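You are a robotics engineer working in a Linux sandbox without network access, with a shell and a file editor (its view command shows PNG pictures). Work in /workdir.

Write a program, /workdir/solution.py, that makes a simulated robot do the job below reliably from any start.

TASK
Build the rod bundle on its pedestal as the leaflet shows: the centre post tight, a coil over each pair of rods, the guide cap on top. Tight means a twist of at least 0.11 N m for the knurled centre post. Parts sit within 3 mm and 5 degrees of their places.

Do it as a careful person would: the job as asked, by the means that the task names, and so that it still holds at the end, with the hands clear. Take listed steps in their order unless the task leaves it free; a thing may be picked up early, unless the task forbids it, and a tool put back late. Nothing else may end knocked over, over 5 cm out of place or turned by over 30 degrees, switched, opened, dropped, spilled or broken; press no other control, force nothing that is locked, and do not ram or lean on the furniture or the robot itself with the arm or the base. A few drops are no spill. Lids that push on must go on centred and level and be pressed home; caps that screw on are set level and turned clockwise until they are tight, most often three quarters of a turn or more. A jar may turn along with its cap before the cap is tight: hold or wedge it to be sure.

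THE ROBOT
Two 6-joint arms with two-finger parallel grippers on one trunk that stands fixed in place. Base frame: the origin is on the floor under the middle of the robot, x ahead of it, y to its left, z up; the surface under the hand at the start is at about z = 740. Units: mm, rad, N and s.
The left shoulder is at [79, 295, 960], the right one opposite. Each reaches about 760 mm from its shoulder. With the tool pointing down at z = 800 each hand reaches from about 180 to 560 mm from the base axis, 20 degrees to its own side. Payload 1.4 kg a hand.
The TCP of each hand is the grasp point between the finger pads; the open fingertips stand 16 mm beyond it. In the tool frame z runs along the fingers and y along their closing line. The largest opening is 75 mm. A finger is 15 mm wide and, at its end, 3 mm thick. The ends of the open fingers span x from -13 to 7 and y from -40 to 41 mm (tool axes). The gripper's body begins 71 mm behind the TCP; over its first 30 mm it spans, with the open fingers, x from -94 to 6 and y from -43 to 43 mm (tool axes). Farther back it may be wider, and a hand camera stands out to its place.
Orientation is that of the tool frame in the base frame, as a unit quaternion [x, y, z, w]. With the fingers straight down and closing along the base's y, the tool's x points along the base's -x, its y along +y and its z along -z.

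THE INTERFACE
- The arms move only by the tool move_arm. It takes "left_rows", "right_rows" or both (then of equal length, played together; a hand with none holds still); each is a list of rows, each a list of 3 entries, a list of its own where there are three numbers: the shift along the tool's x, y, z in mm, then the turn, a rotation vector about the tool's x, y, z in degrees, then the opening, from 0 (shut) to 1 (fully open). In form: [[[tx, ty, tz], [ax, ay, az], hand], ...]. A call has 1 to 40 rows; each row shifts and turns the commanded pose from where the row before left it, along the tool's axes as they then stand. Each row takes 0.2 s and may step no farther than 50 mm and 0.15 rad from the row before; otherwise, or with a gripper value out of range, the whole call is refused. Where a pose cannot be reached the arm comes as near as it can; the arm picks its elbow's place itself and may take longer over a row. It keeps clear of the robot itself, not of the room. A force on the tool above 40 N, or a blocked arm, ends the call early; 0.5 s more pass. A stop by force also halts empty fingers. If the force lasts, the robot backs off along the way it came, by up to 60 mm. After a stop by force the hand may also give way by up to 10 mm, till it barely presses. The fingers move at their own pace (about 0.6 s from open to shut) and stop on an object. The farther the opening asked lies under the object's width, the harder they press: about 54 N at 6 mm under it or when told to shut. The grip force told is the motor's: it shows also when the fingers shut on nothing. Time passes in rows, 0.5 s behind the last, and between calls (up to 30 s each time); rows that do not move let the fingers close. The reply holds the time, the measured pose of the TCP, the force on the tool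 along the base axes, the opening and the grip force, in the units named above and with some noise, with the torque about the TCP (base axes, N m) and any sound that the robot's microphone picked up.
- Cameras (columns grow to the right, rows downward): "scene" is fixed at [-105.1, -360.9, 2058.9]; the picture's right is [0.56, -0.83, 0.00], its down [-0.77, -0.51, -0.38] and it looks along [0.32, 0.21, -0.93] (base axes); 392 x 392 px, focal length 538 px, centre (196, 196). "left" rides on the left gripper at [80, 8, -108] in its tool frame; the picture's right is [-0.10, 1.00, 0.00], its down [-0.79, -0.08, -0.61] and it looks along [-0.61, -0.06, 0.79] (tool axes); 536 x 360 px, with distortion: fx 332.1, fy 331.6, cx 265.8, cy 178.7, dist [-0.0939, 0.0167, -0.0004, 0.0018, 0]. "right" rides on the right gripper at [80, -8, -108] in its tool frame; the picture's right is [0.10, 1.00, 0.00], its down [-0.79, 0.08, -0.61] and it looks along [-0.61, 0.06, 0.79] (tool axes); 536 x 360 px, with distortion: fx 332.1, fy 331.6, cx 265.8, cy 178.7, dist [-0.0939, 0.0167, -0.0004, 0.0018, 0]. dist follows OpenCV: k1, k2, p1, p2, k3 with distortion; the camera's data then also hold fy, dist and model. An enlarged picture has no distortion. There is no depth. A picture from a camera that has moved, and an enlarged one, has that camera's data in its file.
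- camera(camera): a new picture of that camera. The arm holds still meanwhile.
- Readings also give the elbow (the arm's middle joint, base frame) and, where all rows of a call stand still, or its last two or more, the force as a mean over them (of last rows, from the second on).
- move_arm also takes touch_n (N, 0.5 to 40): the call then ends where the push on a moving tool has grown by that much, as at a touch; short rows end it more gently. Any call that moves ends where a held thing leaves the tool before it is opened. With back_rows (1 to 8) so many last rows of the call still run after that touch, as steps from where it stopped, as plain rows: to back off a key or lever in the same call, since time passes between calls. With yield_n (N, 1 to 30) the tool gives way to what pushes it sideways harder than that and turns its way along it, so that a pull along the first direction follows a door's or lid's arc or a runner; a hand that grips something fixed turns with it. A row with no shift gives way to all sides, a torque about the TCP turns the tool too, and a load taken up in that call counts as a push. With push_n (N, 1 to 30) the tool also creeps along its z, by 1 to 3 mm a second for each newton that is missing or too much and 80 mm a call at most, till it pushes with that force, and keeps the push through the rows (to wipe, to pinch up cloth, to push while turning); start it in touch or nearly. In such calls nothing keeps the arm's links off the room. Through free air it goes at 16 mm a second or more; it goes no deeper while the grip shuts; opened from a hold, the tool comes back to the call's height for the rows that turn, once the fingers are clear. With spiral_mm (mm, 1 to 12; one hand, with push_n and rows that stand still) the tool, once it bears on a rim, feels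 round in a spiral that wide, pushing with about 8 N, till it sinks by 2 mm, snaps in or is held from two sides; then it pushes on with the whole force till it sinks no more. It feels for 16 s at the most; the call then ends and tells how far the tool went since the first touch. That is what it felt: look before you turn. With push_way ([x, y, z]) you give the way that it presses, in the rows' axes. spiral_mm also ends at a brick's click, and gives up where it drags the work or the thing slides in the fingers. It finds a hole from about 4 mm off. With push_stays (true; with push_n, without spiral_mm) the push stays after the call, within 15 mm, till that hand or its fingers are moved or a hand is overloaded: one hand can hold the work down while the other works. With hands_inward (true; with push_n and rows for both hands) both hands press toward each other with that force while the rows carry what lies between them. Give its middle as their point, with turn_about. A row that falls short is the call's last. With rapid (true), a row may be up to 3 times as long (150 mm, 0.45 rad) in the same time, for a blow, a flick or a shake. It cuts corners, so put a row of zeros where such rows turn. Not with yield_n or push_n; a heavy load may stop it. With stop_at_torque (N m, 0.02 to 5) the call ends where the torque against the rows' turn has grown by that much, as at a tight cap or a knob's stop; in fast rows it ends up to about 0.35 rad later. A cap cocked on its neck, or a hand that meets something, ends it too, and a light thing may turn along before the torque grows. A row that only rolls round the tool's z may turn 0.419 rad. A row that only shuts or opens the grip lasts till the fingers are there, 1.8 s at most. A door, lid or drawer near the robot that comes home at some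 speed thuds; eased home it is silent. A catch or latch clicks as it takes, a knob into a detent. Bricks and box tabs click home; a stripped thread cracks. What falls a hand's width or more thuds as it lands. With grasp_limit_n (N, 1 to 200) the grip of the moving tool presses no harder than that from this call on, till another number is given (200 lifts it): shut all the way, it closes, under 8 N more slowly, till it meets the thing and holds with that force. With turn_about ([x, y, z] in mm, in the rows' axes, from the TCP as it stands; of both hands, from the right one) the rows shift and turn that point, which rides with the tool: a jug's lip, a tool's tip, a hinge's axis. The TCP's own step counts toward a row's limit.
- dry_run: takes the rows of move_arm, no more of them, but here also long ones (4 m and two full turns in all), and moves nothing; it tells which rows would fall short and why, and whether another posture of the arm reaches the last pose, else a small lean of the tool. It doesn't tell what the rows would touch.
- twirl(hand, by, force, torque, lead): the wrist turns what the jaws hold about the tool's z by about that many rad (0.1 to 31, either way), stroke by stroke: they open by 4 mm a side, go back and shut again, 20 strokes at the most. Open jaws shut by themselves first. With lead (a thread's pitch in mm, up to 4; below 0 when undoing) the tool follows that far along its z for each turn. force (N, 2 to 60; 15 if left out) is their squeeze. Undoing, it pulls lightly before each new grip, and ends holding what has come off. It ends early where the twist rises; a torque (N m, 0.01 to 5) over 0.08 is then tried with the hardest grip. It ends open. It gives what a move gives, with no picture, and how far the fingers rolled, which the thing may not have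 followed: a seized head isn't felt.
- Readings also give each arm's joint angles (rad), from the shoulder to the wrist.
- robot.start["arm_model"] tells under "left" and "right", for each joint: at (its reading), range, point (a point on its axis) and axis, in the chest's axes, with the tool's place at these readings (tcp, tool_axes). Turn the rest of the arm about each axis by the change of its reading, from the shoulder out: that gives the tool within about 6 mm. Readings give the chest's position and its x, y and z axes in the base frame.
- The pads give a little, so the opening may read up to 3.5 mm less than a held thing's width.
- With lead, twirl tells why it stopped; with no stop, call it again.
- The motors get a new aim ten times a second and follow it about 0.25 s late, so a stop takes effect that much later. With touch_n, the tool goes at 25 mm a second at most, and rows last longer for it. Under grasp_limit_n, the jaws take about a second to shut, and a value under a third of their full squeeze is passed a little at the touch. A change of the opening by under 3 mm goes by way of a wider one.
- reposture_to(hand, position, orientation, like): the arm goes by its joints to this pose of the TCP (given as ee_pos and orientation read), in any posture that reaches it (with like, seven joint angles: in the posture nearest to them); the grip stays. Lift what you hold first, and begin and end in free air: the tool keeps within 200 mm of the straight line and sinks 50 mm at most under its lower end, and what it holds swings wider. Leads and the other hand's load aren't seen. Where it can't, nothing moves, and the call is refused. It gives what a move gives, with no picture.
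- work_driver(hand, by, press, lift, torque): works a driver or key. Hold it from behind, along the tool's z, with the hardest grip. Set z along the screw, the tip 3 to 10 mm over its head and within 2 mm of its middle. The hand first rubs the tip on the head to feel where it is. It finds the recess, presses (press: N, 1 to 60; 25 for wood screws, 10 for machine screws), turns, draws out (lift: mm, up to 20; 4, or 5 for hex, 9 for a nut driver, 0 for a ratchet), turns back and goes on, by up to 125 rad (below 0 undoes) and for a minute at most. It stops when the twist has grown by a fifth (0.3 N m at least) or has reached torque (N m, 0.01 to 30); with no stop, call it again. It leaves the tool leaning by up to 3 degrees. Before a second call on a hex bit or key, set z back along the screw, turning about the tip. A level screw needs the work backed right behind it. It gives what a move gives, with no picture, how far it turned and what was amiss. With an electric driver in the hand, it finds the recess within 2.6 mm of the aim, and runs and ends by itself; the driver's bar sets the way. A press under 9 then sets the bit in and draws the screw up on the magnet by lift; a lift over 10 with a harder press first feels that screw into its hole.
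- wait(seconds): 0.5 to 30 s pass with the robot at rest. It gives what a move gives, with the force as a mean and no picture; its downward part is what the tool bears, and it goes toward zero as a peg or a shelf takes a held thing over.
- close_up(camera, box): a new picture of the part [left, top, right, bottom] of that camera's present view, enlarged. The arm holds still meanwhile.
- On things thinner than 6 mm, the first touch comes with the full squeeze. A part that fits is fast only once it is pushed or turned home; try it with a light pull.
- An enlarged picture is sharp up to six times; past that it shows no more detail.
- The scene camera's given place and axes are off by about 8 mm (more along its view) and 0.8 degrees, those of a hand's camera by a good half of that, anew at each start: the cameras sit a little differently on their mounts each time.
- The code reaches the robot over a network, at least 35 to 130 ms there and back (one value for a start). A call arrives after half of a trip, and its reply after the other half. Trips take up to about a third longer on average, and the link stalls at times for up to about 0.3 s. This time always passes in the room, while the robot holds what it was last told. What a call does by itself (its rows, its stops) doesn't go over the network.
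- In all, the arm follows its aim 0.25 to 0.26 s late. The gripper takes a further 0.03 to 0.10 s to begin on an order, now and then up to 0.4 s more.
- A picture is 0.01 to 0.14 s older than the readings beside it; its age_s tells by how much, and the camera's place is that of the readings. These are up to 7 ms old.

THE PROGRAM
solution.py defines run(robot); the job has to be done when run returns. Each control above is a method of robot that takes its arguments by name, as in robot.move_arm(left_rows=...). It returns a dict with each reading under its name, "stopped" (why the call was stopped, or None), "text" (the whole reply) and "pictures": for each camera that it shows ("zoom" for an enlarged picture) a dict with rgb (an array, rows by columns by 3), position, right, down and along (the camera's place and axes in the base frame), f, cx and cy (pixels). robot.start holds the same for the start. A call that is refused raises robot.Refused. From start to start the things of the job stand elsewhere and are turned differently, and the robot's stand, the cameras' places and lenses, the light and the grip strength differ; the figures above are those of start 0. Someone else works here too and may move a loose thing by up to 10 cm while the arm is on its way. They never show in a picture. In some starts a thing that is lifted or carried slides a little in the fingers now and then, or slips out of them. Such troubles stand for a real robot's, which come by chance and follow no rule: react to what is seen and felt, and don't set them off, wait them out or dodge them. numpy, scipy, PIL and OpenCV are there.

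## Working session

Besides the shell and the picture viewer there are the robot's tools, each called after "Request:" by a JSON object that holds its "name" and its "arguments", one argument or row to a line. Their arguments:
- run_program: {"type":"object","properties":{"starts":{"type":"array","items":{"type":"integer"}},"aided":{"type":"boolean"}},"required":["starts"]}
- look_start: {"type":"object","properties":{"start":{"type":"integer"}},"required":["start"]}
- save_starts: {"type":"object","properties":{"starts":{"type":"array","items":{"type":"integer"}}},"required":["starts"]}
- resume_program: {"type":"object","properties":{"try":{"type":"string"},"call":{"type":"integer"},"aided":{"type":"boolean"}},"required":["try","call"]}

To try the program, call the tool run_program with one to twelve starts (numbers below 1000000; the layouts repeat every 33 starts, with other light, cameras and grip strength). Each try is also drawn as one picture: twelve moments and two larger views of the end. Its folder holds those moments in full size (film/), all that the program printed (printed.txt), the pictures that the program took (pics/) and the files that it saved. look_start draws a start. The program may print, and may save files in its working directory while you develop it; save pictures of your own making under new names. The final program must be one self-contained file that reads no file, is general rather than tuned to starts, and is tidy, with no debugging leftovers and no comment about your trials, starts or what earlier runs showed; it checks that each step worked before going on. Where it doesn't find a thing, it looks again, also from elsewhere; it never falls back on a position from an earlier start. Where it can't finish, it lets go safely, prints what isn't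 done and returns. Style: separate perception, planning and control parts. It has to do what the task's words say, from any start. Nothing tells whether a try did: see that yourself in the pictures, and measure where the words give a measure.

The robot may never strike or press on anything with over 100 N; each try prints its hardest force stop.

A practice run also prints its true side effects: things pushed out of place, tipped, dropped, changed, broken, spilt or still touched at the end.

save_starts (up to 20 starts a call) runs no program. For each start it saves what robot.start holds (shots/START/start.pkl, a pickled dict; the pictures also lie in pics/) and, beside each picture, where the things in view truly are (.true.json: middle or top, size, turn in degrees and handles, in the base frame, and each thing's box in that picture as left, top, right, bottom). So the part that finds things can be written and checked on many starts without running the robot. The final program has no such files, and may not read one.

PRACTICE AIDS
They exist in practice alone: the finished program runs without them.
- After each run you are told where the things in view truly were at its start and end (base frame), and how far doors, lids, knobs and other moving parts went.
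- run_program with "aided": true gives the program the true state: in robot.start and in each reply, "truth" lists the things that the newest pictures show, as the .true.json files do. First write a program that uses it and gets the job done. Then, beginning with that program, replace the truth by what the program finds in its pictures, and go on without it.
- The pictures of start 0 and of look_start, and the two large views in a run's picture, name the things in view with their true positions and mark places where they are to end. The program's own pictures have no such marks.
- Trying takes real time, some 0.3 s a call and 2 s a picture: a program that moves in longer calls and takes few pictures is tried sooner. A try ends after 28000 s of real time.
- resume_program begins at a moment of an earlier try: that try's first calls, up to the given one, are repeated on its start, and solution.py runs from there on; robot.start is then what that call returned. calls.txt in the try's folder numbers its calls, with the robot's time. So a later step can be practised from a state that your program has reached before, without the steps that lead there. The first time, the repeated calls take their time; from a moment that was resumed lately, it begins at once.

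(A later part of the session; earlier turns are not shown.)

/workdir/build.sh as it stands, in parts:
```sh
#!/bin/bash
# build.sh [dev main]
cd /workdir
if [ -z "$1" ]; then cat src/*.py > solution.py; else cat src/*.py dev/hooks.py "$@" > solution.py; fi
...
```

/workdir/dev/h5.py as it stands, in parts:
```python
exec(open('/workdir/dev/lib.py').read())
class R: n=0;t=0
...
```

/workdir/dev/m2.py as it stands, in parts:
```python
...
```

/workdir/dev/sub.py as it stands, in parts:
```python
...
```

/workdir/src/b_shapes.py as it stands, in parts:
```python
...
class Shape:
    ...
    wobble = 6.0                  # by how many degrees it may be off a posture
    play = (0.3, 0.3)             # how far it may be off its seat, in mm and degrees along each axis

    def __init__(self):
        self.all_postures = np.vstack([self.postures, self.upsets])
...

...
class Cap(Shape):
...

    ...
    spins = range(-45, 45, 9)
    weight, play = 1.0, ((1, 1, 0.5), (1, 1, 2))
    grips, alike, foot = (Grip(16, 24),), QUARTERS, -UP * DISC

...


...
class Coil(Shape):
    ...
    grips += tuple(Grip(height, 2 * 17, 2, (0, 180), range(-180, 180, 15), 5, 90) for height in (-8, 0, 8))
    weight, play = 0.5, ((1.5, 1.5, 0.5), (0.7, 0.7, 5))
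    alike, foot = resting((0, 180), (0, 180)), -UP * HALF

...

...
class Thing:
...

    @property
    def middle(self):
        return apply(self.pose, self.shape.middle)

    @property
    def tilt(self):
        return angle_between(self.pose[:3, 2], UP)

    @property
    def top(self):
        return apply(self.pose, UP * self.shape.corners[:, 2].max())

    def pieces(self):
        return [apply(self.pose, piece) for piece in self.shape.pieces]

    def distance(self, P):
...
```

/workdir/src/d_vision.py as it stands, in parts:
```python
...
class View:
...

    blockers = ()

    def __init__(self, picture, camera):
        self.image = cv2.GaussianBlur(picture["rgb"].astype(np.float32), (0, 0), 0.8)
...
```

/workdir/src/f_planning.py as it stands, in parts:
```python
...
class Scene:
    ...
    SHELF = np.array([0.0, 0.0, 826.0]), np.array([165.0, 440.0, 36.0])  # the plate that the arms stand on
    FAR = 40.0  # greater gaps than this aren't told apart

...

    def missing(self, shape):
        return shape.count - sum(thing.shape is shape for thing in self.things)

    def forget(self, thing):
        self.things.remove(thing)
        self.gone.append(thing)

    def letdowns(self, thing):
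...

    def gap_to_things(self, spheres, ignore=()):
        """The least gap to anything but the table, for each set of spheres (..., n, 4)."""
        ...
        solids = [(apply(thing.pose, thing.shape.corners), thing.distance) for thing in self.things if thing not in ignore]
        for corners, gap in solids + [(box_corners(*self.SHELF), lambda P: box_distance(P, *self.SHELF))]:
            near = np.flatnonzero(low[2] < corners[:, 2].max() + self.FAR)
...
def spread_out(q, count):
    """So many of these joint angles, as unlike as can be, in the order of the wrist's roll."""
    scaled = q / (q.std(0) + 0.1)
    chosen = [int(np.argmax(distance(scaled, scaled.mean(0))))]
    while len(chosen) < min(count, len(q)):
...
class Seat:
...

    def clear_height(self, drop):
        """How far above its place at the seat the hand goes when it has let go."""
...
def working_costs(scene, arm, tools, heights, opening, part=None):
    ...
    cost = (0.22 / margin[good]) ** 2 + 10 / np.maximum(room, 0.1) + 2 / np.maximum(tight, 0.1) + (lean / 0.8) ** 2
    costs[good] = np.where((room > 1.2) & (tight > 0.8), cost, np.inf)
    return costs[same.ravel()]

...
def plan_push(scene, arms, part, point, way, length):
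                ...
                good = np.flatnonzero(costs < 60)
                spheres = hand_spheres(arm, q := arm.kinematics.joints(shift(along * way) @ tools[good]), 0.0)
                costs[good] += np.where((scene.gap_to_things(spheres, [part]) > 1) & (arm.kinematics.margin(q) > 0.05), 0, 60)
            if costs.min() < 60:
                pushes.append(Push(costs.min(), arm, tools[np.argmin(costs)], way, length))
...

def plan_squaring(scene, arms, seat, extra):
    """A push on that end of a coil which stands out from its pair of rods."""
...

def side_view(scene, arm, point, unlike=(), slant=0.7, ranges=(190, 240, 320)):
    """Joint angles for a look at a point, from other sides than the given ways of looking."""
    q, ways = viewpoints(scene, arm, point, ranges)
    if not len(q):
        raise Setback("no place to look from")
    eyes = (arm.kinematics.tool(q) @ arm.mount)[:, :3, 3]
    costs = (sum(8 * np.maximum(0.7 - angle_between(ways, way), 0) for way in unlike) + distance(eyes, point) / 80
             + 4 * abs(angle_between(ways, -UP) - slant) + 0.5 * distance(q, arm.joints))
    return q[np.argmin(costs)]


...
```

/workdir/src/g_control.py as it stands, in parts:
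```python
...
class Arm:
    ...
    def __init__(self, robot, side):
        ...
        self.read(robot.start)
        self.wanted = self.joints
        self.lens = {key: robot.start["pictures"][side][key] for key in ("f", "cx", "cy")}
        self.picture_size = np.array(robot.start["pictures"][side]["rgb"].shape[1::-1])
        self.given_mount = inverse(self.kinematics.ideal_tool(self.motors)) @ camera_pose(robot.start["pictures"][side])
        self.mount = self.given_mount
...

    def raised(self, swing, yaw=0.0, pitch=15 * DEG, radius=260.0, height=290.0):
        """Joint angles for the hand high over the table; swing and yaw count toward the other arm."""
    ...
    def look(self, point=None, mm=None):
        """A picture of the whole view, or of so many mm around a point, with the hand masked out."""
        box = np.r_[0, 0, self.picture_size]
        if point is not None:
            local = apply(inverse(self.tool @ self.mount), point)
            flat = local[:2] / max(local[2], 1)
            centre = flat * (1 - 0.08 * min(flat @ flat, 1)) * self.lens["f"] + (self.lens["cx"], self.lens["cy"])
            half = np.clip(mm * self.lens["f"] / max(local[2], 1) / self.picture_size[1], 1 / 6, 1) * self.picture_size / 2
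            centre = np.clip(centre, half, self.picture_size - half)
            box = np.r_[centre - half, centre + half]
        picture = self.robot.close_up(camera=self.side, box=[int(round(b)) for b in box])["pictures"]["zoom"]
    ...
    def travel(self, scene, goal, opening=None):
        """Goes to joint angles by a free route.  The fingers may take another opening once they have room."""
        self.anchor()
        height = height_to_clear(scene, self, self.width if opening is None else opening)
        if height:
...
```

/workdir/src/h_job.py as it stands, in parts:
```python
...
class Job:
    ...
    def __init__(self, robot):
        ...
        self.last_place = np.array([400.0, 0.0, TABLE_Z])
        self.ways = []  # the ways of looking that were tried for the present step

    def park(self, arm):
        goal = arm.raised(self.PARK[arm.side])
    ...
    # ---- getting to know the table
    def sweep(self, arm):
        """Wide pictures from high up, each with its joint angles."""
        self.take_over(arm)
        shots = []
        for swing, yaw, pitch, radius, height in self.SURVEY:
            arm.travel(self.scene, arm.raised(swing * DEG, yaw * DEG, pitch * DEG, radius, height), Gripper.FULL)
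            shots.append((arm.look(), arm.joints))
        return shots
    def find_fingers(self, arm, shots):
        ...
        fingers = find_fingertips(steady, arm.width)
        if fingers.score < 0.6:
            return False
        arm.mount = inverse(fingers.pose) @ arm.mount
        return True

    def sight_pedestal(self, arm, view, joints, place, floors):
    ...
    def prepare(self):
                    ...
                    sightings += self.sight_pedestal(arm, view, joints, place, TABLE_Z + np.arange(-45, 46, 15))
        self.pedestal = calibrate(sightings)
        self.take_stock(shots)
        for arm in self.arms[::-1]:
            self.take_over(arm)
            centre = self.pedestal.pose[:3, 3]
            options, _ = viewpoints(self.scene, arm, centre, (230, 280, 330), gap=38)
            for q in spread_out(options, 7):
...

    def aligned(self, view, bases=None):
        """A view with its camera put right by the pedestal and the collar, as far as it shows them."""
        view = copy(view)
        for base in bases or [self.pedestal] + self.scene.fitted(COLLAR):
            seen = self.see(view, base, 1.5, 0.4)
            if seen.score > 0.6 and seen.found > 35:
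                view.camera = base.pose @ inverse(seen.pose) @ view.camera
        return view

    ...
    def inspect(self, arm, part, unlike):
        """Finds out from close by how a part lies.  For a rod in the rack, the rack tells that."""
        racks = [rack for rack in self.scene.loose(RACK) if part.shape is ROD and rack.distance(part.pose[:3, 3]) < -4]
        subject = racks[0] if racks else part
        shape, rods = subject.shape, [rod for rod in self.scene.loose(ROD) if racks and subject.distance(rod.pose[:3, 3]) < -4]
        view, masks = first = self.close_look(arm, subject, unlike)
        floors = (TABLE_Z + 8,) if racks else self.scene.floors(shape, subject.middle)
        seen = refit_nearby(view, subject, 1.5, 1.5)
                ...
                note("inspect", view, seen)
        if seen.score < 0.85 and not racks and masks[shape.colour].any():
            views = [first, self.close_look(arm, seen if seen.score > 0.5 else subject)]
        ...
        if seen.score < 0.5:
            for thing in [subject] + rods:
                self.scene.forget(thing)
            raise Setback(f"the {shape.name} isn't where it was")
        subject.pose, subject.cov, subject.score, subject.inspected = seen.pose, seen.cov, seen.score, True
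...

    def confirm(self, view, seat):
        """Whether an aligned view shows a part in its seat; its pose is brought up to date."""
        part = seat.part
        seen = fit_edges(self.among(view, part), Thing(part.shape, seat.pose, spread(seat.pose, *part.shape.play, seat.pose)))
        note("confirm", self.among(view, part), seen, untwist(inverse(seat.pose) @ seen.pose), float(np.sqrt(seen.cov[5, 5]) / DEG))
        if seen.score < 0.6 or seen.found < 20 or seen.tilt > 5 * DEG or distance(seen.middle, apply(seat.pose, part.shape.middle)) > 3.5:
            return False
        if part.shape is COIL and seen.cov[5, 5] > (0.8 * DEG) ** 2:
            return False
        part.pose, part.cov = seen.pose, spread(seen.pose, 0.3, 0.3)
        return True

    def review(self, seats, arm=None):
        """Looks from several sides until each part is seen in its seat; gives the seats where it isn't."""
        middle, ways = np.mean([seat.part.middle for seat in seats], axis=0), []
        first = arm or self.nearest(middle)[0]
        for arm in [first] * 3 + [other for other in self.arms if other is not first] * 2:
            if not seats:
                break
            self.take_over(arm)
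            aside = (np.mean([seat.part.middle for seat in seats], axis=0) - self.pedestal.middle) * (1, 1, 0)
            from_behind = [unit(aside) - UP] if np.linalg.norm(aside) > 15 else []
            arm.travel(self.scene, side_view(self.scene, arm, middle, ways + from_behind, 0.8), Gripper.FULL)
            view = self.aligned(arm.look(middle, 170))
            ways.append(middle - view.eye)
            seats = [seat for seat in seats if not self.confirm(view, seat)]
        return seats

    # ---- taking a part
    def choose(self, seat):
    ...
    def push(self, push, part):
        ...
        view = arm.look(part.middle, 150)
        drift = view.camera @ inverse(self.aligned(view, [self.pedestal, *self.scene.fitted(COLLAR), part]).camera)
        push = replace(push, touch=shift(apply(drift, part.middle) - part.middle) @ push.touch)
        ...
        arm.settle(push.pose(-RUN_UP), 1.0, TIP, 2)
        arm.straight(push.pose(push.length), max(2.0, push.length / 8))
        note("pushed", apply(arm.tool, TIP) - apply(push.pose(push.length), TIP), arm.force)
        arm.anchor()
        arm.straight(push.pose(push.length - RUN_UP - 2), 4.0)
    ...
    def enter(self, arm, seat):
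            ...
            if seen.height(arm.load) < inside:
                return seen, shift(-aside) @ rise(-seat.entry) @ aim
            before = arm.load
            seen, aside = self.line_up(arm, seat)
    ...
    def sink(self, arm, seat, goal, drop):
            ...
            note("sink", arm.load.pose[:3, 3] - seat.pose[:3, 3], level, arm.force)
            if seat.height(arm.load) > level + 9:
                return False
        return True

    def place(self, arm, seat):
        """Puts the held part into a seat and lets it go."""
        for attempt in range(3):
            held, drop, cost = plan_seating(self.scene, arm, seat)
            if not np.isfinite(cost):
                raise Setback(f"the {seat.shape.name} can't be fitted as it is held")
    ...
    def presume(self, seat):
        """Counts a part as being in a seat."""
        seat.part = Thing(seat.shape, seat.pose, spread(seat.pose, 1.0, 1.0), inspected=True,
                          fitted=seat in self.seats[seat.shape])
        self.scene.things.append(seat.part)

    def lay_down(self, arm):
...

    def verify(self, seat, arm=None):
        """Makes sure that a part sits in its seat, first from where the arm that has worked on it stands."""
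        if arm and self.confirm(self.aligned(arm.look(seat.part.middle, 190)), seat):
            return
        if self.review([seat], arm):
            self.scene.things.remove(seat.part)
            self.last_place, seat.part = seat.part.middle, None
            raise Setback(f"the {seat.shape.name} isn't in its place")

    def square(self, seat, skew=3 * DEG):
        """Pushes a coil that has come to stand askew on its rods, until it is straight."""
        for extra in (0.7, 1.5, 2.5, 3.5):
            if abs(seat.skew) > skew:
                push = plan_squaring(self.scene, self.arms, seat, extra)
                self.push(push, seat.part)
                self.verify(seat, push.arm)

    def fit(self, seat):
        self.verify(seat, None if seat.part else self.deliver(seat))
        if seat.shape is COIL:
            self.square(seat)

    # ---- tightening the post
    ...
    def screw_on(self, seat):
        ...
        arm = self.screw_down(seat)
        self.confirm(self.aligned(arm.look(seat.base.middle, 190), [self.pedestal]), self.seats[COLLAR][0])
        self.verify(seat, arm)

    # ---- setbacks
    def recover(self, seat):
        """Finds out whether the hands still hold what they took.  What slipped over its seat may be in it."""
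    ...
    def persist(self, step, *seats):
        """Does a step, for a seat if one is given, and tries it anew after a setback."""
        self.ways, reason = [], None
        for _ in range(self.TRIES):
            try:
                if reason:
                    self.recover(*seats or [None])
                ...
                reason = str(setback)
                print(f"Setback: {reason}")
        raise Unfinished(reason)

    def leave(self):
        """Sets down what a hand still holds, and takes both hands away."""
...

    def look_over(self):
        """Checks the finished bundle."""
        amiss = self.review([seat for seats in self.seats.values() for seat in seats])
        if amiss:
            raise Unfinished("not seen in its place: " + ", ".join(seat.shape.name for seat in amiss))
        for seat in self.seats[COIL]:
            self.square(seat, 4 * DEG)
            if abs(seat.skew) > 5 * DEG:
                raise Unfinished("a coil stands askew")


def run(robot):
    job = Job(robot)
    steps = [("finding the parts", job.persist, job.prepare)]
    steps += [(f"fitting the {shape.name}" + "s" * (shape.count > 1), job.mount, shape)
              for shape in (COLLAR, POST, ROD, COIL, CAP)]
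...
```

```bash
cd /workdir && python - <<'EOF'
exec(open('/workdir/dev/lib.py').read())
import re
O=pickle.load(open('runs/025_start0/probe.pkl','rb'))
rows=[]
for side,q,g,gm,t in O:
    K=Kinematics(side); T=K.ideal_tool(q); cam=apply(T,(80,8 if side=='left' else -8,-108))
    bad='body' in t
    if bad or 'every' not in t: print(side,round(g),round(gm),T[:3,3].round(),T[:3,2].round(2),'cam',cam.round(),re.sub(r'\s+',' ',t)[:130])
    rows.append((g,bad))
rows=np.array(rows)
for a in range(-5,50,5):
    m=(rows[:,0]>=a)&(rows[:,0]<a+5); print(a,m.sum(),rows[m,1].sum())
EOF
```

```text
left -3 29 [176.  73. 849.] [ 0.15  0.14 -0.98] cam [ 80.  51. 941.] left hand would fall short: row 7 (row 7: the arm would meet the robot's body; short by 5.0 mm and 0.0 rad; no clear posture reach
left 3 114 [196. -37. 858.] [-0.6  -0.7  -0.39] cam [281.  63. 826.] left hand would fall short: row 7 (row 7: the arm would meet the robot's body; short by 8.0 mm and 0.0 rad; no clear posture reach
left -3 215 [213. 272. 806.] [ 0.19 -0.15 -0.97] cam [139. 228. 909.] left hand would fall short: row 7 (row 7: the arm would meet the robot's body; short by 15.0 mm and 0.0 rad; no clear posture reac
left 31 199 [186. 224. 908.] [-0.07 -0.24 -0.97] cam [ 201.  173. 1032.] left hand would fall short: row 7 (row 7: the arm would meet the robot's body; short by 18.0 mm and 0.0 rad; no clear posture reac
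left 6 170 [218. 342. 881.] [ 0.73 -0.22 -0.65] cam [ 91. 387. 891.] left hand would fall short: row 7 (row 7: the arm would meet the robot's body; short by 8.0 mm and 0.0 rad; no clear posture reach
left 8 186 [191. 200. 773.] [-0.25 -0.26 -0.93] cam [153. 188. 902.] left hand would fall short: row 7 (row 7: the arm would meet the robot's body; short by 4.0 mm and 0.0 rad; no clear posture reach
left 8 172 [177. 279. 889.] [ 0.18  0.23 -0.96] cam [109. 194. 968.] left hand would fall short: row 7 (row 7: the arm would meet the robot's body; short by 21.0 mm and 0.0 rad; no clear posture reac
left 22 242 [207. 298. 856.] [ 0.43  0.17 -0.89] cam [ 90. 302. 922.] left hand would fall short: row 6, 7 (row 6: the arm would meet the robot's body; short by 13.0 mm and 0.0 rad; no clear posture r
left 1 147 [227. 152. 801.] [-0.08 -0.45 -0.89] cam [274. 263. 862.] left hand would fall short: row 7 (row 7: the arm would meet the robot's body; short by 8.0 mm and 0.0 rad; no clear posture reach
left -1 56 [185.  79. 855.] [ 0.36 -0.2  -0.91] cam [ 72.  78. 929.] left hand would fall short: row 7 (row 7: the arm would meet the robot's body; short by 5.0 mm and 0.0 rad; no clear posture reach
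left 6 254 [250. 258. 856.] [ 0.63 -0.11 -0.77] cam [120. 271. 889.] left hand would fall short: row 7 (row 7: the arm would meet the robot's body; short by 7.0 mm and 0.0 rad; no clear posture reach
left -3 162 [188. 205. 810.] [-0.   -0.09 -1.  ] cam [116. 179. 921.] left hand would fall short: row 7 (row 7: the arm would meet the robot's body; short by 15.0 mm and 0.0 rad; no clear posture reac
left 0 362 [210. 431. 758.] [-0.07 -0.06 -1.  ] cam [212. 358. 871.] left hand would fall short: row 7 (row 7: the arm would meet the robot's body; short by 13.0 mm and 0.0 rad; no clear posture reac
left 10 259 [204. 403. 851.] [-0.01  0.53 -0.85] cam [167. 405. 980.] left hand would fall short: row 7 (row 7: the arm would meet the robot's body; short by 4.0 mm and 0.0 rad; no clear posture reach
left -3 98 [218.  97. 837.] [ 0.02 -0.44 -0.9 ] cam [275. 194. 911.] left hand would fall short: row 7 (row 7: the arm would meet the robot's body; short by 8.0 mm and 0.0 rad; no clear posture reach
left -2 105 [245.  17. 767.] [-0.15 -0.46 -0.87] cam [317. 113. 826.] left hand would fall short: row 7 (row 7: the arm would meet the robot's body; short by 17.0 mm and 0.0 rad; no clear posture reac
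left -4 221 [188. 294. 817.] [-0.35  0.21 -0.91] cam [219. 349. 936.] left hand would fall short: row 7 (row 7: the arm would meet the robot's body; short by 19.0 mm and 0.0 rad; no clear posture reac
left 7 211 [198. 252. 800.] [-0.32  0.46 -0.83] cam [191. 255. 934.] left hand would fall short: row 7 (row 7: the arm would meet the robot's body; short by 4.0 mm and 0.0 rad; no clear posture reach
left 4 194 [220. 280. 848.] [ 0.31  0.16 -0.94] cam [195. 341. 966.] left hand would fall short: row 7 (row 7: the arm would meet the robot's body; short by 5.0 mm and 0.0 rad; no clear posture reach
left 7 258 [196. 243. 861.] [-0.16 -0.58 -0.8 ] cam [159. 263. 989.] left hand would fall short: row 7 (row 7: the arm would meet the robot's body; short by 8.0 mm and 0.0 rad; no clear posture reach
left -2 180 [183. 248. 878.] [ 0.15 -0.17 -0.98] cam [172. 345. 970.] left hand would fall short: row 7 (row 7: the arm would meet the robot's body; short by 7.0 mm and 0.0 rad; no clear posture reach
left 1 89 [191. 129. 864.] [ 0.04 -0.   -1.  ] cam [196. 209. 972.] left hand would fall short: row 7 (row 7: the arm would meet the robot's body; short by 13.0 mm and 0.0 rad; no clear posture reac
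left -1 105 [184. -81. 761.] [-0.16 -0.09 -0.98] cam [ 134. -112.  882.] left hand would fall short: row 7 (row 7: the arm would meet the robot's body; short by 12.0 mm and 0.0 rad; no clear posture reac
left 2 152 [192. 192. 843.] [-0.38  0.05 -0.92] cam [177. 134. 963.] left hand would fall short: row 7 (row 7: the arm would meet the robot's body; short by 10.0 mm and 0.0 rad; no clear posture reac
left 108 -16 [ 171. -211. 1030.] [ 0.9  -0.23 -0.36] cam [  47. -172.  995.] left hand would fall short: row 6, 7 (row 6: the arm would meet the other arm; short by 67.0 mm and 0.0 rad; no clear posture reac
left -4 28 [180.  79. 833.] [ 0.21  0.18 -0.96] cam [ 79.  50. 918.] left hand would fall short: row 7 (row 7: the arm would meet the robot's body; short by 8.0 mm and 0.0 rad; no clear posture reach
left 5 156 [195. 216. 834.] [-0.17  0.03 -0.99] cam [159. 153. 948.] left hand would fall short: row 7 (row 7: the arm would meet the robot's body; short by 10.0 mm and 0.0 rad; no clear posture reac
left 35 218 [184. 339. 913.] [ 0.54  0.54 -0.64] cam [ 88. 245. 921.] left hand would fall short: row 7 (row 7: the arm would meet the robot's body; short by 27.0 mm and 0.0 rad; no clear posture reac
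right -3 120 [ 186. -191.  872.] [ 0.33  0.05 -0.94] cam [ 182. -270.  981.] right hand would fall short: row 7 (row 7: the arm would meet the robot's body; short by 16.0 mm and 0.0 rad; no clear posture rea
right 0 251 [ 191. -255.  814.] [-0.47  0.27 -0.84] cam [ 188. -242.  948.] right hand would fall short: row 7 (row 7: the arm would meet the robot's body; short by 10.0 mm and 0.0 rad; no clear posture rea
right 5 260 [ 217. -375.  821.] [ 0.17 -0.17 -0.97] cam [ 179. -434.  936.] right hand would fall short: row 7 (row 7: the arm would meet the robot's body; short by 9.0 mm and 0.0 rad; no clear posture reac
right -2 233 [ 225. -413.  829.] [ 0.49 -0.17 -0.86] cam [ 111. -362.  880.] right hand would fall short: row 7 (row 7: the arm would meet the robot's body; short by 12.0 mm and 0.0 rad; no clear posture rea
right 5 162 [ 176. -358.  891.] [ 0.51  0.2  -0.83] cam [  90. -446.  947.] right hand would fall short: row 7 (row 7: the arm would meet the robot's body; short by 23.0 mm and 0.0 rad; no clear posture rea
right 24 256 [ 214. -371.  849.] [ 0.19 -0.41 -0.89] cam [ 128. -292.  915.] right hand would fall short: row 7 (row 7: the arm would meet the robot's body; short by 18.0 mm and 0.0 rad; no clear posture rea
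right 14 169 [ 192. -229.  889.] [ 0.19 -0.28 -0.94] cam [ 107. -248.  991.] right hand would fall short: row 7 (row 7: the arm would meet the robot's body; short by 9.0 mm and 0.0 rad; no clear posture reac
right -4 251 [ 231. -351.  819.] [-0.01 -0.31 -0.95] cam [ 262. -389.  945.] right hand would fall short: row 7 (row 7: the arm would meet the robot's body; short by 18.0 mm and 0.0 rad; no clear posture rea
right 0 119 [ 186. -161.  859.] [ 0.34 -0.11 -0.94] cam [  88. -198.  943.] right hand would fall short: row 7 (row 7: the arm would meet the robot's body; short by 7.0 mm and 0.0 rad; no clear posture reac
right 2 179 [ 194. -240.  857.] [ 0.06  0.1  -0.99] cam [ 186. -331.  956.] right hand would fall short: row 7 (row 7: the arm would meet the robot's body; short by 11.0 mm and 0.0 rad; no clear posture rea
right 16 257 [ 190. -296.  862.] [ 0.06  0.13 -0.99] cam [ 104. -311.  964.] right hand would fall short: row 7 (row 7: the arm would meet the robot's body; short by 42.0 mm and 0.0 rad; no clear posture rea
right -5 129 [ 197. -146.  823.] [-0.02  0.4  -0.92] cam [ 204. -262.  891.] right hand would fall short: row 7 (row 7: the arm would meet the robot's body; short by 17.0 mm and 0.0 rad; no clear posture rea
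right 2 177 [ 192. -166.  818.] [-0.26  0.19 -0.95] cam [ 182. -256.  917.] right hand would fall short: row 7 (row 7: the arm would meet the robot's body; short by 7.0 mm and 0.0 rad; no clear posture reac
right 8 219 [ 200. -332.  868.] [ 0.17  0.01 -0.99] cam [ 186. -252.  976.] right hand would fall short: row 7 (row 7: the arm would meet the robot's body; short by 5.0 mm and 0.0 rad; no clear posture reac
right 4 144 [ 216. -151.  767.] [-0.03  0.32 -0.95] cam [ 223. -261.  843.] right hand would fall short: row 7 (row 7: the arm would meet the robot's body; short by 5.0 mm and 0.0 rad; no clear posture reac
right 5 400 [ 228. -400.  768.] [ 0.14  0.58 -0.8 ] cam [ 202. -398.  900.] right hand would fall short: row 7 (row 7: the arm would meet the robot's body; short by 5.0 mm and 0.0 rad; no clear posture reac
right 1 8 [185.  23. 879.] [ 0.29  0.15 -0.94] cam [213. -47. 991.] right hand would fall short: row 7 (row 7: the arm would meet the robot's body; short by 8.0 mm and 0.0 rad; no clear posture reac
right -1 353 [ 231. -339.  848.] [-0.04  0.58 -0.82] cam [ 252. -337.  981.] right hand would fall short: row 7 (row 7: the arm would meet the robot's body; short by 15.0 mm and 0.0 rad; no clear posture rea
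right -1 187 [ 234. -263.  861.] [ 0.59 -0.41 -0.7 ] cam [ 111. -212.  883.] right hand would fall short: row 7 (row 7: the arm would meet the robot's body; short by 6.0 mm and 0.0 rad; no clear posture reac
right -1 125 [ 184. -107.  869.] [ 0.28  0.6  -0.75] cam [ 124. -224.  897.] right hand would fall short: row 7 (row 7: the arm would meet the robot's body; short by 6.0 mm and 0.0 rad; no clear posture reac
right 2 213 [ 182. -238.  840.] [ 0.06  0.04 -1.  ] cam [  96. -234.  943.] right hand would fall short: row 7 (row 7: the arm would meet the robot's body; short by 11.0 mm and 0.0 rad; no clear posture rea
right 5 224 [ 175. -235.  871.] [ 0.28  0.25 -0.93] cam [  69. -271.  945.] right hand would fall short: row 6, 7 (row 6: the arm would meet the robot's body; short by 15.0 mm and 0.0 rad; no clear posture 
right 13 204 [ 181. -255.  876.] [ 0.61 -0.1  -0.79] cam [  51. -251.  913.] right hand would fall short: row 6, 7 (row 6: the arm would meet the robot's body; short by 44.0 mm and 0.017 rad; no clear postur
right 16 -10 [186. 201. 877.] [ 0.67  0.07 -0.74] cam [ 56. 179. 903.] right hand would fall short: row 7 (row 7: the arm would meet the other arm; short by 12.0 mm and 0.0 rad; no clear posture reache
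right -2 190 [ 194. -250.  885.] [ 0.82 -0.08 -0.57] cam [  59. -259.  883.] right hand would fall short: row 6, 7 (row 6: the arm would meet the robot's body; short by 44.0 mm and 0.052 rad; no clear postur
right -2 106 [ 229. -187.  814.] [ 0.35 -0.24 -0.9 ] cam [ 149. -100.  879.] right hand would fall short: row 7 (row 7: the arm would meet the robot's body; short by 9.0 mm and 0.0 rad; no clear posture reac
-5 39 22.0
0 33 12.0
5 29 11.0
10 33 2.0
15 38 1.0
20 32 2.0
25 29 0.0
30 34 2.0
35 20 0.0
40 23 0.0
45 3 0.0
```

```bash
cd /workdir && python - <<'EOF'
exec(open('/workdir/dev/world.py').read())
O=pickle.load(open('runs/025_start0/probe.pkl','rb')); job=world(0)
R_=[]
for side,q,g,gm,t in O:
    arm=job.arms[side=='right']; S=hand_spheres(arm,q,40.); S=S[S[:,2]-S[:,3]<1010]
    gb=(np.hypot(S[:,0]-60,abs(S[:,1])-300)-S[:,3]).min() if len(S) else 999
    g0=(np.hypot(S[:,0]-0,S[:,1])-S[:,3]).min() if len(S) else 999
    if g>9 and 'other' not in t: R_.append((round(gb),round(g),round(g0),'body' in t))
print(sorted(R_)[:40]); print(sorted(R_,key=lambda r:r[2])[:10])
EOF
```

```text
[(1, 22, 272, True), (19, 16, 303, True), (29, 13, 224, True), (39, 35, 231, True), (42, 13, 283, False), (43, 24, 291, True), (45, 14, 212, True), (57, 12, 291, False), (60, 31, 233, False), (62, 15, 305, False), (63, 12, 177, False), (63, 32, 259, False), (64, 27, 246, False), (66, 31, 267, True), (67, 19, 219, False), (67, 22, 302, False), (68, 18, 262, False), (68, 35, 319, False), (70, 14, 274, False), (70, 44, 362, False), (77, 12, 318, False), (77, 44, 327, False), (78, 21, 130, False), (78, 33, 313, False), (79, 40, 384, False), (80, 26, 232, False), (82, 18, 342, False), (82, 33, 253, False), (84, 17, 198, False), (85, 17, 370, False), (90, 14, 266, False), (91, 14, 259, False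), (91, 66, 197, False), (92, 37, 351, False), (95, 10, 202, False), (96, 10, 185, False), (96, 19, 366, False), (97, 32, 348, False), (97, 44, 379, False), (98, 24, 154, False)]
[(239, 16, 40, False), (214, 23, 70, False), (199, 25, 71, False), (187, 61, 78, False), (228, 23, 83, False), (207, 65, 95, False), (134, 55, 102, False), (234, 79, 103, False), (212, 21, 103, False), (247, 50, 104, False)]
```

```bash
cd /workdir && cp -r src src_old4 && python - <<'EOF'
exec(open('dev/sub.py').read())
sub('src/b_shapes.py',
('''    play = (0.3, 0.3)             # how far it may be off its seat, in mm and degrees along each axis
''','''    play = (0.3, 0.3)             # how far it may be off its seat, in mm and degrees along each axis
    limits = None                 # for a loose fit, the shift and the turn past which it is pushed into place
'''),
('''    weight, play = 1.0, ((1, 1, 0.5), (1, 1, 2))
''','''    weight, play, limits = 1.0, ((1.8, 1.8, 0.5), (1, 1, 2)), (1.9, 4.5 * DEG)
'''),
('''    weight, play = 0.5, ((1.5, 1.5, 0.5), (0.7, 0.7, 5))
''','''    weight, play, limits = 0.5, ((1.5, 1.5, 0.5), (0.7, 0.7, 5)), (2.7, 3.3 * DEG)
'''))
sub('src/d_vision.py',
('''    blockers = ()
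''','''    blockers = ()
    exact = False  # whether the camera's pose was put right by things in the picture
'''))
sub('src/f_planning.py',
('''    FAR = 40.0  # greater''','''    MOUNT = (60.0, 300.0), 68.0, 1010.0  # the left arm's foot on it: place, radius, top
    FAR = 40.0  # greater'''),
('''    def gap_to_things(self, spheres, ignore=()):''','''    def body_distance(self, P):
        """Distance to the room that the robot keeps free around itself."""
        (x, y), radius, top = self.MOUNT
        feet = joined_distance(np.hypot(P[:, 0] - x, abs(P[:, 1]) - y) - radius, P[:, 2] - top)
        return np.minimum(box_distance(P, *self.SHELF) - 8, feet)

    def gap_to_things(self, spheres, ignore=()):'''),
('''solids + [(box_corners(*self.SHELF), lambda P: box_distance(P, *self.SHELF))]:''',
 '''solids + [(box_corners(self.SHELF[0], self.SHELF[1] + (8, 8, 150)), self.body_distance)]:'''),
('''    @property
    def skew(self):
        """How far the part is turned about the upright."""
        return untwist(inverse(self.pose) @ self.part.pose)[5]
''','''    @property
    def offset(self):
        """How far the part lies aside, along the seat's axes."""
        return apply(inverse(self.pose), self.part.pose[:3, 3]) * (1, 1, 0)

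    @property
    def skew(self):
        """How far the part is turned about the upright."""
        return untwist(inverse(self.pose) @ self.part.pose)[5]

    @property
    def measured(self):
        """Whether the part has been seen in the seat, and sharply enough to tell how it sits."""
        return self.part.score > 0 and (self.shape is not COIL or self.part.cov[5, 5] < (0.75 * DEG) ** 2)
'''),
('''    costs[good] = np.where((room > 1.2) & (tight > 0.8), cost, np.inf)
''','''    costs[good] = np.where((room > 1.2) & (tight > 0.8), cost + arm.reluctance(q[-1, good]), np.inf)
'''),
('''                spheres = hand_spheres(arm, q := arm.kinematics.joints(shift(along * way) @ tools[good]), 0.0)
                costs[good] += np.where((scene.gap_to_things(spheres, [part]) > 1) & (arm.kinematics.margin(q) > 0.05), 0, 60)
''','''                q = arm.kinematics.joints(shift(along * way) @ tools[good])
                free = scene.gap_to_things(hand_spheres(arm, q, 0.0), [part]) > 1
                costs[good] += np.where(free & (arm.kinematics.margin(q) > 0.05), 0, 60)
'''),
('''+ 0.5 * distance(q, arm.joints))
    return q[np.argmin(costs)]
''','''+ 0.5 * distance(q, arm.joints) + arm.reluctance(q))
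    return q[np.argmin(costs)]


def plan_look(scene, arms, parts, point, unlike):
    """The arm and the joint angles that show most of some fitted parts and of what they stand on."""
    bases = scene.fitted(PEDESTAL) + scene.fitted(COLLAR)
    options = [(np.inf, None, None)]
    for rank, arm in enumerate(arms):
        view, (q, _) = arm.reseat(arm.first_view, arm.joints), viewpoints(scene, arm, point, (190, 240, 300))
        for joints in spread_out(q, 40) if len(q) else ():
            view.camera = arm.kinematics.tool(joints) @ arm.mount
            counts = np.array([len(visible_edges(view.among([other for other in scene.things if other is not thing]),
                                                 thing.shape, thing.pose)) for thing in parts + bases])
            gain = np.sqrt(counts[:len(parts)].clip(0, 80)).mean() + min(counts[len(parts):].sum(), 150) / 35
            cost = (rank + 0.4 * distance(joints, arm.joints) + distance(view.eye, point) / 100 + arm.reluctance(joints)
                    + sum(6 * max(0.5 - angle_between(point - view.eye, way), 0) for way in unlike))
            options.append((cost - gain, arm, joints))
    _, arm, joints = min(options, key=lambda option: option[0])
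    if arm is None:
        raise Setback("no place to look from")
    return arm, joints
'''))
between('src/f_planning.py','def plan_squaring','def side_view','''def plan_correction(scene, arms, seat, extra):
    """The push that a coil or the cap needs to sit well, if any.  A coil can't be pushed outward."""
    (farthest, most), part, offset = seat.shape.limits, seat.part, seat.offset
    if seat.shape is COIL:
        if abs(seat.skew) > most:
            end = apply(part.pose, (COIL.OUTER, -np.sign(seat.skew) * PAIR_HALF, 11 - COIL.HALF))
            return plan_push(scene, arms, part, end, -seat.pose[:3, 0], 22 * abs(seat.skew) + extra)
        point, back = apply(part.pose, (3, 0, 11 - COIL.HALF)), -np.maximum(offset, (0, -np.inf, 0))
    else:
        point, back = apply(part.pose, -UP * CAP.DISC / 2), -offset
    if np.linalg.norm(offset) > farthest and np.linalg.norm(back) > 1:
        return plan_push(scene, arms, part, point, seat.pose[:3, :3] @ unit(back), np.linalg.norm(back) + extra)
    return None


def plan_freeing(scene, arms, part):
    """A push that takes a part away from what hems it in."""
    spheres, options = part.shape.spheres(part.pose), []
    for way in circle(1, (0, 0, 0), 12):
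        gaps = scene.gap_to_things(carried(shift(np.outer(np.arange(0, 61, 4), way)), spheres + (0, 0, 3, 0)), [part])
        reach = min(distance(part.middle + 60 * way, arm.kinematics.base) for arm in arms)
        if gaps.min() > min(gaps[0], 0) - 2.5:
            options.append((3 * (gaps[0] - gaps.min()) - gaps[-1] + max(reach - 480, 0) / 5, way))
    pushes = [Push(np.inf, None, None, None, 0.0)]
    for cost, way in sorted(options, key=lambda option: option[0])[:6]:
        point = np.r_[part.middle[:2], max(part.middle[2], TABLE_Z + 6)]
        push = plan_push(scene, arms, part, point, way, 60.0)
        pushes.append(replace(push, cost=push.cost + cost))
    return min(pushes, key=lambda push: push.cost)


''')
sub('src/g_control.py',
('''        self.wanted = self.joints
        self.lens = {key: robot.start["pictures"][side][key] for key in ("f", "cx", "cy")}
        self.picture_size = np.array(robot.start["pictures"][side]["rgb"].shape[1::-1])
''','''        self.wanted = self.goal = self.joints
        self.shunned = []  # postures in which the present step has had a setback
        self.first_view = View(robot.start["pictures"][side], None)
'''),
('''        box = np.r_[0, 0, self.picture_size]
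''','''        focal, size = self.first_view.focal, np.array(self.first_view.hidden.shape[::-1])
        box = np.r_[0, 0, size]
'''),
('''* self.lens["f"] + (self.lens["cx"], self.lens["cy"])
            half = np.clip(mm * self.lens["f"] / max(local[2], 1) / self.picture_size[1], 1 / 6, 1) * self.picture_size / 2
            centre = np.clip(centre, half, self.picture_size - half)
''','''* focal + self.first_view.centre
            half = np.clip(mm * focal / max(local[2], 1) / size[1], 1 / 6, 1) * size / 2
            centre = np.clip(centre, half, size - half)
'''),
('''    def raised(self,''','''    def reluctance(self, q):
        """The cost of going back to where things went wrong."""
        return sum(6 * np.exp(-(distance(q, old) / 0.35) ** 2) for old in self.shunned)

    def raised(self,'''),
('''        self.anchor()
        height = height_to_clear''','''        self.goal = goal
        self.anchor()
        height = height_to_clear'''))
sub('src/h_job.py',
('''                view.camera = base.pose @ inverse(seen.pose) @ view.camera
''','''                view.camera, view.exact = base.pose @ inverse(seen.pose) @ view.camera, True
'''),
('''        arm.straight(push.pose(push.length), max(2.0, push.length / 8))
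''','''        arm.straight(push.pose(push.length), max(2.0, push.length / 8))
        arm.settle(push.pose(push.length), 1.2, TIP, 1)
'''),
('''                return seen, shift(-aside) @ rise(-seat.entry) @ aim
''','''                return seen, shift(-aside / 2) @ rise(-seat.entry) @ aim
'''),
('''            if seat.height(arm.load) > level + 9:
                return False
        return True
''','''            if seat.height(arm.load) > level + 9:
                return False
        if seat.shape is CAP:
            arm.bearing = CAP.weight
            arm.settle(rise(2.0) @ goal, 0.9, PAD, 3)
            arm.straight(rise(-2.5) @ arm.kinematics.tool(arm.wanted))
            note("centred", arm.load.pose[:3, 3] - seat.pose[:3, 3], arm.force)
        return True
'''),
('''        seat.part = Thing(seat.shape, seat.pose, spread(seat.pose, 1.0, 1.0), inspected=True,
                          fitted=seat in self.seats[seat.shape])
        self.scene.things.append(seat.part)
''','''        seat.part = Thing(seat.shape, seat.pose, inspected=True, fitted=seat in self.seats[seat.shape])
        self.scene.things.append(seat.part)
'''),
('''    def fit(self, seat):
        self.verify(seat, None if seat.part else self.deliver(seat))
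        if seat.shape is COIL:
            self.square(seat)
''','''    def fit(self, seat):
        self.verify(seat, None if seat.part else self.deliver(seat))
        self.correct(seat)
'''),
('''        self.confirm(self.aligned(arm.look(seat.base.middle, 190), [self.pedestal]), self.seats[COLLAR][0])
''','''        self.seats[COLLAR][0].doubt()
        self.confirm(self.aligned(arm.look(seat.base.middle, 190), [self.pedestal]), self.seats[COLLAR][0])
'''),
('''        self.ways, reason = [], None
''','''        self.ways, reason = [], None
        for arm in self.arms:
            arm.shunned = []
'''),
('''                print(f"Setback: {reason}")
''','''                print(f"Setback: {reason}")
                for arm in self.arms:
                    arm.shunned.append(arm.goal)
'''))
between('src/h_job.py','    def confirm(self','    # ---- taking a part','''    def confirm(self, view, seat):
        """Brings the pose of a part up to date, if the view shows it in its seat."""
        part = seat.part
        seen = refit(self.among(view, part), part, 0.2, 0.2)
        note("confirm", self.among(view, part), seen, untwist(inverse(seat.pose) @ seen.pose), float(np.sqrt(seen.cov[5, 5]) / DEG), view.exact)
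        in_place = seen.tilt < 4 * DEG and abs(seat.height(seen)) < 2.5 and distance(seen.pose[:3, 3], seat.pose[:3, 3]) < 5
        if in_place and seen.score > 0.6 and seen.found > 20 and (view.exact or not part.shape.limits):
            part.pose, part.cov, part.score = seen.pose, seen.cov, seen.score

    def review(self, seats, arm=None):
        """Looks from several sides until it is known how each part sits; gives the seats where none is seen."""
        ways = []
        while len(ways) < 4 + len(seats) and not all(seat.measured for seat in seats):
            parts = [seat.part for seat in seats if not seat.measured]
            point = (np.mean([part.middle for part in parts], axis=0) + seats[0].base.middle) / 2
            arms = sorted(self.nearest(point), key=lambda other: other is not arm)
            arm, joints = plan_look(self.scene, arms, parts, point, ways)
            self.take_over(arm)
            arm.travel(self.scene, joints)
            view = self.aligned(arm.look(point, 190))
            ways.append(point - view.eye)
            for seat in seats:
                self.confirm(view, seat)
        return [seat for seat in seats if not seat.part.score]

''')
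between('src/h_job.py','    def verify(self','    def fit(self','''    def verify(self, seat, arm=None):
        """Makes sure that a part sits in its seat, first from where the arm that has worked on it stands."""
        seat.doubt()
        if arm and not seat.shape.limits:
            self.confirm(self.aligned(arm.look(seat.part.middle, 190)), seat)
        if self.review([seat], arm):
            self.scene.things.remove(seat.part)
            self.last_place, seat.part = seat.part.middle, None
            raise Setback(f"the {seat.shape.name} isn't in its place")

    def correct(self, seat):
        """Pushes a part that has come to rest askew or off the middle, until it sits well."""
        extra = 0.0
        for _ in range(4 if seat.shape.limits else 0):
            push, before = plan_correction(self.scene, self.arms, seat, extra), seat.part.pieces()[0]
            if push is None or push.arm is None:
                return
            self.push(push, seat.part)
            self.verify(seat, push.arm)
            extra = extra + 1.2 if distance(seat.part.pieces()[0], before).max() < 1 else 0.0

''')
between('src/h_job.py','    def look_over(self','def run(robot','''    def look_over(self):
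        """Checks that the parts with a loose fit still sit well, now that all are on."""
        seats = self.seats[COIL] + self.seats[CAP]
        for seat in seats:
            seat.doubt()
        if self.review(seats):
            raise Unfinished("a part isn't seen in its place")
        for seat in seats:
            self.correct(seat)
            note("final", seat.shape.name, seat.offset, seat.skew / DEG)
        if any(np.linalg.norm(seat.offset) > 3 or abs(seat.skew) > 5 * DEG for seat in seats):
            raise Unfinished("a part doesn't sit well")


''')
sub('src/f_planning.py',
('''    def clear_height(self''','''    def doubt(self):
        """Forgets how the part was seen to sit."""
        self.part.pose, self.part.cov, self.part.score = self.pose, spread(self.pose, *self.shape.play, self.pose), 0.0

    def clear_height(self'''))
EOF
grep -n "\.cov" src/h_job.py
```

```text
192:        subject.pose, subject.cov, subject.score, subject.inspected = seen.pose, seen.cov, seen.score, True
195:            rod.pose, rod.cov, rod.inspected = racked.pose, racked.cov, True
209:        note("confirm", self.among(view, part), seen, untwist(inverse(seat.pose) @ seen.pose), float(np.sqrt(seen.cov[5, 5]) / DEG), view.exact)
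212:            part.pose, part.cov, part.score = seen.pose, seen.cov, seen.score
284:        part.pose, part.cov, part.inspected = seen.pose, seen.cov, False
```

```bash
cd /workdir && python - <<'EOF'
exec(open('dev/sub.py').read())
sub('src/f_planning.py',
('''        self.part.pose, self.part.cov, self.part.score = self.pose, spread(self.pose, *self.shape.play, self.pose), 0.0
''','''        self.part.pose = self.pose if self.shape.limits else self.part.pose
        self.part.cov, self.part.score = spread(self.pose, *self.shape.play, self.pose), 0.0
'''),
('''    def missing(self, shape):''','''    @property
    def bases(self):
        """The things whose poses are so well known that a camera's pose may be taken from them."""
        return [thing for thing in self.fitted(PEDESTAL) + self.fitted(COLLAR) if thing.score]

    def missing(self, shape):'''),
('''    bases = scene.fitted(PEDESTAL) + scene.fitted(COLLAR)
''',''),
('for thing in parts + bases])','for thing in parts + scene.bases])'))
sub('src/h_job.py',
('''        seat.part = Thing(seat.shape, seat.pose, inspected=True, fitted=seat in self.seats[seat.shape])
''','''        seat.part = Thing(seat.shape, seat.pose, spread(seat.pose, 1.0, 1.0), inspected=True,
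                          fitted=seat in self.seats[seat.shape])
'''),
('''    def aligned(self, view, bases=None):
        """A view with its camera put right by the pedestal and the collar, as far as it shows them."""''',
'''    def aligned(self, view, *others):
        """A view with its camera put right by the pedestal, the collar and others, as far as it shows them."""'''),
('for base in bases or [self.pedestal] + self.scene.fitted(COLLAR):','for base in [*self.scene.bases, *others]:'),
('self.aligned(view, [self.pedestal, *self.scene.fitted(COLLAR), part])','self.aligned(view, part)'),
('''        self.seats[COLLAR][0].doubt()
        self.confirm(self.aligned(arm.look(seat.base.middle, 190), [self.pedestal]), self.seats[COLLAR][0])
        self.verify(seat, arm)
''','''        self.verify(seat, arm)
        self.seats[COLLAR][0].doubt()
        self.review(self.seats[COLLAR], arm)
'''))
EOF
cat > dev/p5.py <<'EOF'
exec(open('/workdir/dev/world.py').read())
class Fake: start=pickle.load(open(f'/workdir/shots/29/start.pkl','rb'))
n,job=loads(open('runs/024_start29/job_449.pkl','rb').read(),Fake)
for a in job.arms: a.shunned=[]; a.first_view=View(Fake.start['pictures'][a.side],None)
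for s in job.seats[COIL]+job.seats[CAP]:
    t=time.time(); point=(s.part.middle+s.base.middle)/2
    arm,q=plan_look(job.scene,job.nearest(point),[s.part],point,[])
    v=arm.reseat(arm.first_view,q); print(s.shape.name,s.pose[:3,3],arm.side,v.eye-point,[len(visible_edges(job.among(v,th),th.shape,th.pose)) for th in [s.part]+job.scene.bases],round(time.time()-t,1))
    for off in ((-2,2),(2,-2),(2.9,0),(-2,-2)):
        s.part.pose=s.pose@shift((*off,0)); t=time.time(); p=plan_correction(job.scene,job.arms,s,0)
        print('   ',off,p and (p.arm and p.arm.side,round(p.cost,1),p.way,round(p.length,1),p.arm and p.touch[:3,2]),round(time.time()-t,1))
    s.part.pose=s.pose
t=time.time(); parts=[s.part for s in job.seats[COIL]+job.seats[CAP]]; plan_look(job.scene,job.arms,parts,point,[]); print(time.time()-t)
EOF
python dev/p5.py
```

```text
coil [412.63 -11.64 822.96] left [115.81 194.89  78.8 ] [65, 101] 1.2
    (-2, 2) ('left', np.float64(3.2), array([-0.02, -1.  , -0.  ]), np.float64(2.0), array([-0.22, -0.62, -0.75])) 1.0
    (2, -2) ('right', np.float64(3.7), array([-0.69,  0.72,  0.  ]), np.float64(2.8), array([-0.34,  0.43, -0.84])) 1.0
    (2.9, 0) ('right', np.float64(3.8), array([-1.  ,  0.02,  0.  ]), np.float64(2.9), array([-0.18,  0.77, -0.61])) 0.8
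    (-2, -2) ('right', np.float64(3.2), array([0.02, 1.  , 0.  ]), np.float64(2.0), array([-0.22,  0.62, -0.75])) 0.8
coil [383.75 -39.5  822.98] right [  69.93 -215.02   80.46] [65, 112] 1.1
    (-2, 2) ('right', np.float64(2.9), array([-1.  ,  0.02,  0.  ]), np.float64(2.0), array([-0.17,  0.47, -0.87])) 1.0
    (2, -2) ('right', np.float64(2.2), array([ 0.72,  0.69, -0.  ]), np.float64(2.8), array([ 0.22,  0.5 , -0.84])) 0.8
    (2.9, 0) ('right', np.float64(2.3), array([0.02, 1.  , 0.  ]), np.float64(2.9), array([-0.02,  0.55, -0.84])) 0.9
    (-2, -2) ('right', np.float64(2.7), array([ 1.  , -0.02, -0.  ]), np.float64(2.0), array([ 0.32,  0.38, -0.87])) 1.1
coil [384.77  17.23 823.11] left [-64.91 190.21 131.22] [69, 109] 1.0
    (-2, 2) ('left', np.float64(3.2), array([ 1.  , -0.02, -0.  ]), np.float64(2.0), array([ 0.32, -0.38, -0.87])) 1.0
    (2, -2) ('left', np.float64(1.9), array([-0.72, -0.69,  0.  ]), np.float64(2.8), array([-0.15, -0.33, -0.93])) 0.8
    (2.9, 0) ('left', np.float64(2.3), array([-0.02, -1.  , -0.  ]), np.float64(2.9), array([-0.02, -0.55, -0.84])) 0.8
    (-2, -2) ('left', np.float64(3.1), array([-1.  ,  0.02,  0.  ]), np.float64(2.0), array([-0.17, -0.47, -0.87])) 0.8
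coil [355.89 -10.63 823.13] right [-162.86    8.26  176.1 ] [68, 112] 1.1
    (-2, 2) ('right', np.float64(2.9), array([0.02, 1.  , 0.  ]), np.float64(2.0), array([ 0.32,  0.44, -0.84])) 1.1
    (2, -2) ('left', np.float64(1.9), array([ 0.69, -0.72, -0.  ]), np.float64(2.8), array([ 0.53, -0.13, -0.84])) 0.9
    (2.9, 0) ('left', np.float64(2.2), array([ 1.  , -0.02, -0.  ]), np.float64(2.9), array([ 0.54,  0.11, -0.84])) 0.9
    (-2, -2) ('right', np.float64(3.0), array([-0.02, -1.  , -0.  ]), np.float64(2.0), array([ 0.43, -0.25, -0.87])) 1.0
cap [384.48 -11.31 898.04] right [-126.35 -109.58  172.15] [163, 77] 1.1
    (-2, 2) ('left', np.float64(1.5), array([ 0.69, -0.72, -0.  ]), np.float64(2.8), array([ 0.37, -0.41, -0.84])) 0.6
    (2, -2) ('right', np.float64(2.1), array([-0.69,  0.72,  0.  ]), np.float64(2.8), array([-0.02,  0.55, -0.84])) 0.7
    (2.9, 0) ('right', np.float64(3.0), array([-1.  ,  0.02,  0.  ]), np.float64(2.9), array([-0.03,  0.36, -0.93])) 0.4
    (-2, -2) ('right', np.float64(1.6), array([ 0.72,  0.69, -0.  ]), np.float64(2.8), array([ 0.34,  0.43, -0.84])) 0.5
2.41386342048645
```

```bash
cd /workdir && python - <<'EOF'
exec(open('dev/sub.py').read())
sub('src/f_planning.py',
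('''    def forget(self, thing):
        self.things.remove(thing)
        self.gone.append(thing)
''','''    def rods_in(self, rack):
        return [rod for rod in self.loose(ROD) if rack.shape is RACK and rack.distance(rod.pose[:3, 3]) < -4]

    def holder(self, part):
        """The rack for a rod that stands in it, else the part itself."""
        return next((rack for rack in self.loose(RACK) if part in self.rods_in(rack)), part)

    def forget(self, thing):
        """Drops a thing that isn't where it was, with all that may have been moved along with it."""
        self.gone.append(thing)
        holder = self.holder(thing)
        self.things = [other for other in self.things if other not in [holder, *self.rods_in(holder)]]
'''))
sub('src/h_job.py',
('''        racks = [rack for rack in self.scene.loose(RACK) if part.shape is ROD and rack.distance(part.pose[:3, 3]) < -4]
        subject = racks[0] if racks else part
        shape, rods = subject.shape, [rod for rod in self.scene.loose(ROD) if racks and subject.distance(rod.pose[:3, 3]) < -4]
''','''        subject = self.scene.holder(part)
        shape, rods = subject.shape, self.scene.rods_in(subject)
'''),
('(TABLE_Z + 8,) if racks else','(TABLE_Z + 8,) if rods else'),
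('< 0.85 and not racks and','< 0.85 and not rods and'),
('''            for thing in [subject] + rods:
                self.scene.forget(thing)
''','''            self.scene.forget(subject)
'''),
('''        self.ways = []  # the ways of looking that were tried for the present step
''','''        self.ways = []  # the ways of looking that were tried for the present step
        self.sweeps = {arm: 0 for arm in self.arms}
'''),
('''    def sweep(self, arm):
        """Wide pictures from high up, each with its joint angles."""
        self.take_over(arm)
        shots = []
        for swing, yaw, pitch, radius, height in self.SURVEY:
            arm.travel(self.scene, arm.raised(swing * DEG, yaw * DEG, pitch * DEG, radius, height), Gripper.FULL)
''','''    def survey_poses(self, arm):
        """Joint angles high over one side of the table, a little different each time."""
        aside = (0, 14, -14, 28)[self.sweeps[arm] % 4]
        self.sweeps[arm] += 1
        return [arm.raised((swing + aside) * DEG, yaw * DEG, pitch * DEG, radius, height)
                for swing, yaw, pitch, radius, height in self.SURVEY]

    def sweep(self, arm):
        """Wide pictures from high up, each with its joint angles."""
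        self.take_over(arm)
        shots = []
        for joints in self.survey_poses(arm):
            arm.travel(self.scene, joints, Gripper.FULL)
'''),
('''        if fingers.score < 0.6:
            return False
        arm.mount = inverse(fingers.pose) @ arm.mount
        return True
''','''        note("fingers", fingers.score, fingers.pose[:3, 3])
        if fingers.score < 0.5:
            raise Setback(f"the {arm.side} camera doesn't show its fingers")
        arm.mount = inverse(fingers.pose) @ arm.mount
'''),
('''        self.pedestal = calibrate(sightings)
        self.take_stock(shots)
        for arm in self.arms[::-1]:''','''        if not sightings:
            raise Setback("the pedestal isn't seen")
        self.pedestal = calibrate(sightings)
        self.take_stock(shots)
        for arm in self.arms[::-1]:'''),
('''            self.pedestal = calibrate(sightings)
        self.take_stock(shots)
''','''            self.pedestal = calibrate(sightings)
            note("calibrated", arm.side, len(sightings), self.pedestal)
            if sum(sighting.kinematics is arm.kinematics for sighting in sightings) < 4 or self.pedestal.score < 0.4:
                raise Setback(f"the {arm.side} camera's views of the pedestal don't agree")
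        self.take_stock(shots)
'''),
('''            for swing, yaw, pitch, radius, height in self.SURVEY:
                yield arm, arm.raised(swing * DEG, yaw * DEG, pitch * DEG, radius, height)
''','''            for joints in self.survey_poses(arm):
                yield arm, joints
'''))
sub('src/f_planning.py',
('''    scaled = q / (q.std(0) + 0.1)
''','''    if not len(q):
        return q
    scaled = q / (q.std(0) + 0.1)
'''),
('for joints in spread_out(q, 40) if len(q) else ():','for joints in spread_out(q, 40):'))
EOF
./build.sh dev/m2.py
```

```text
2594 solution.py
```

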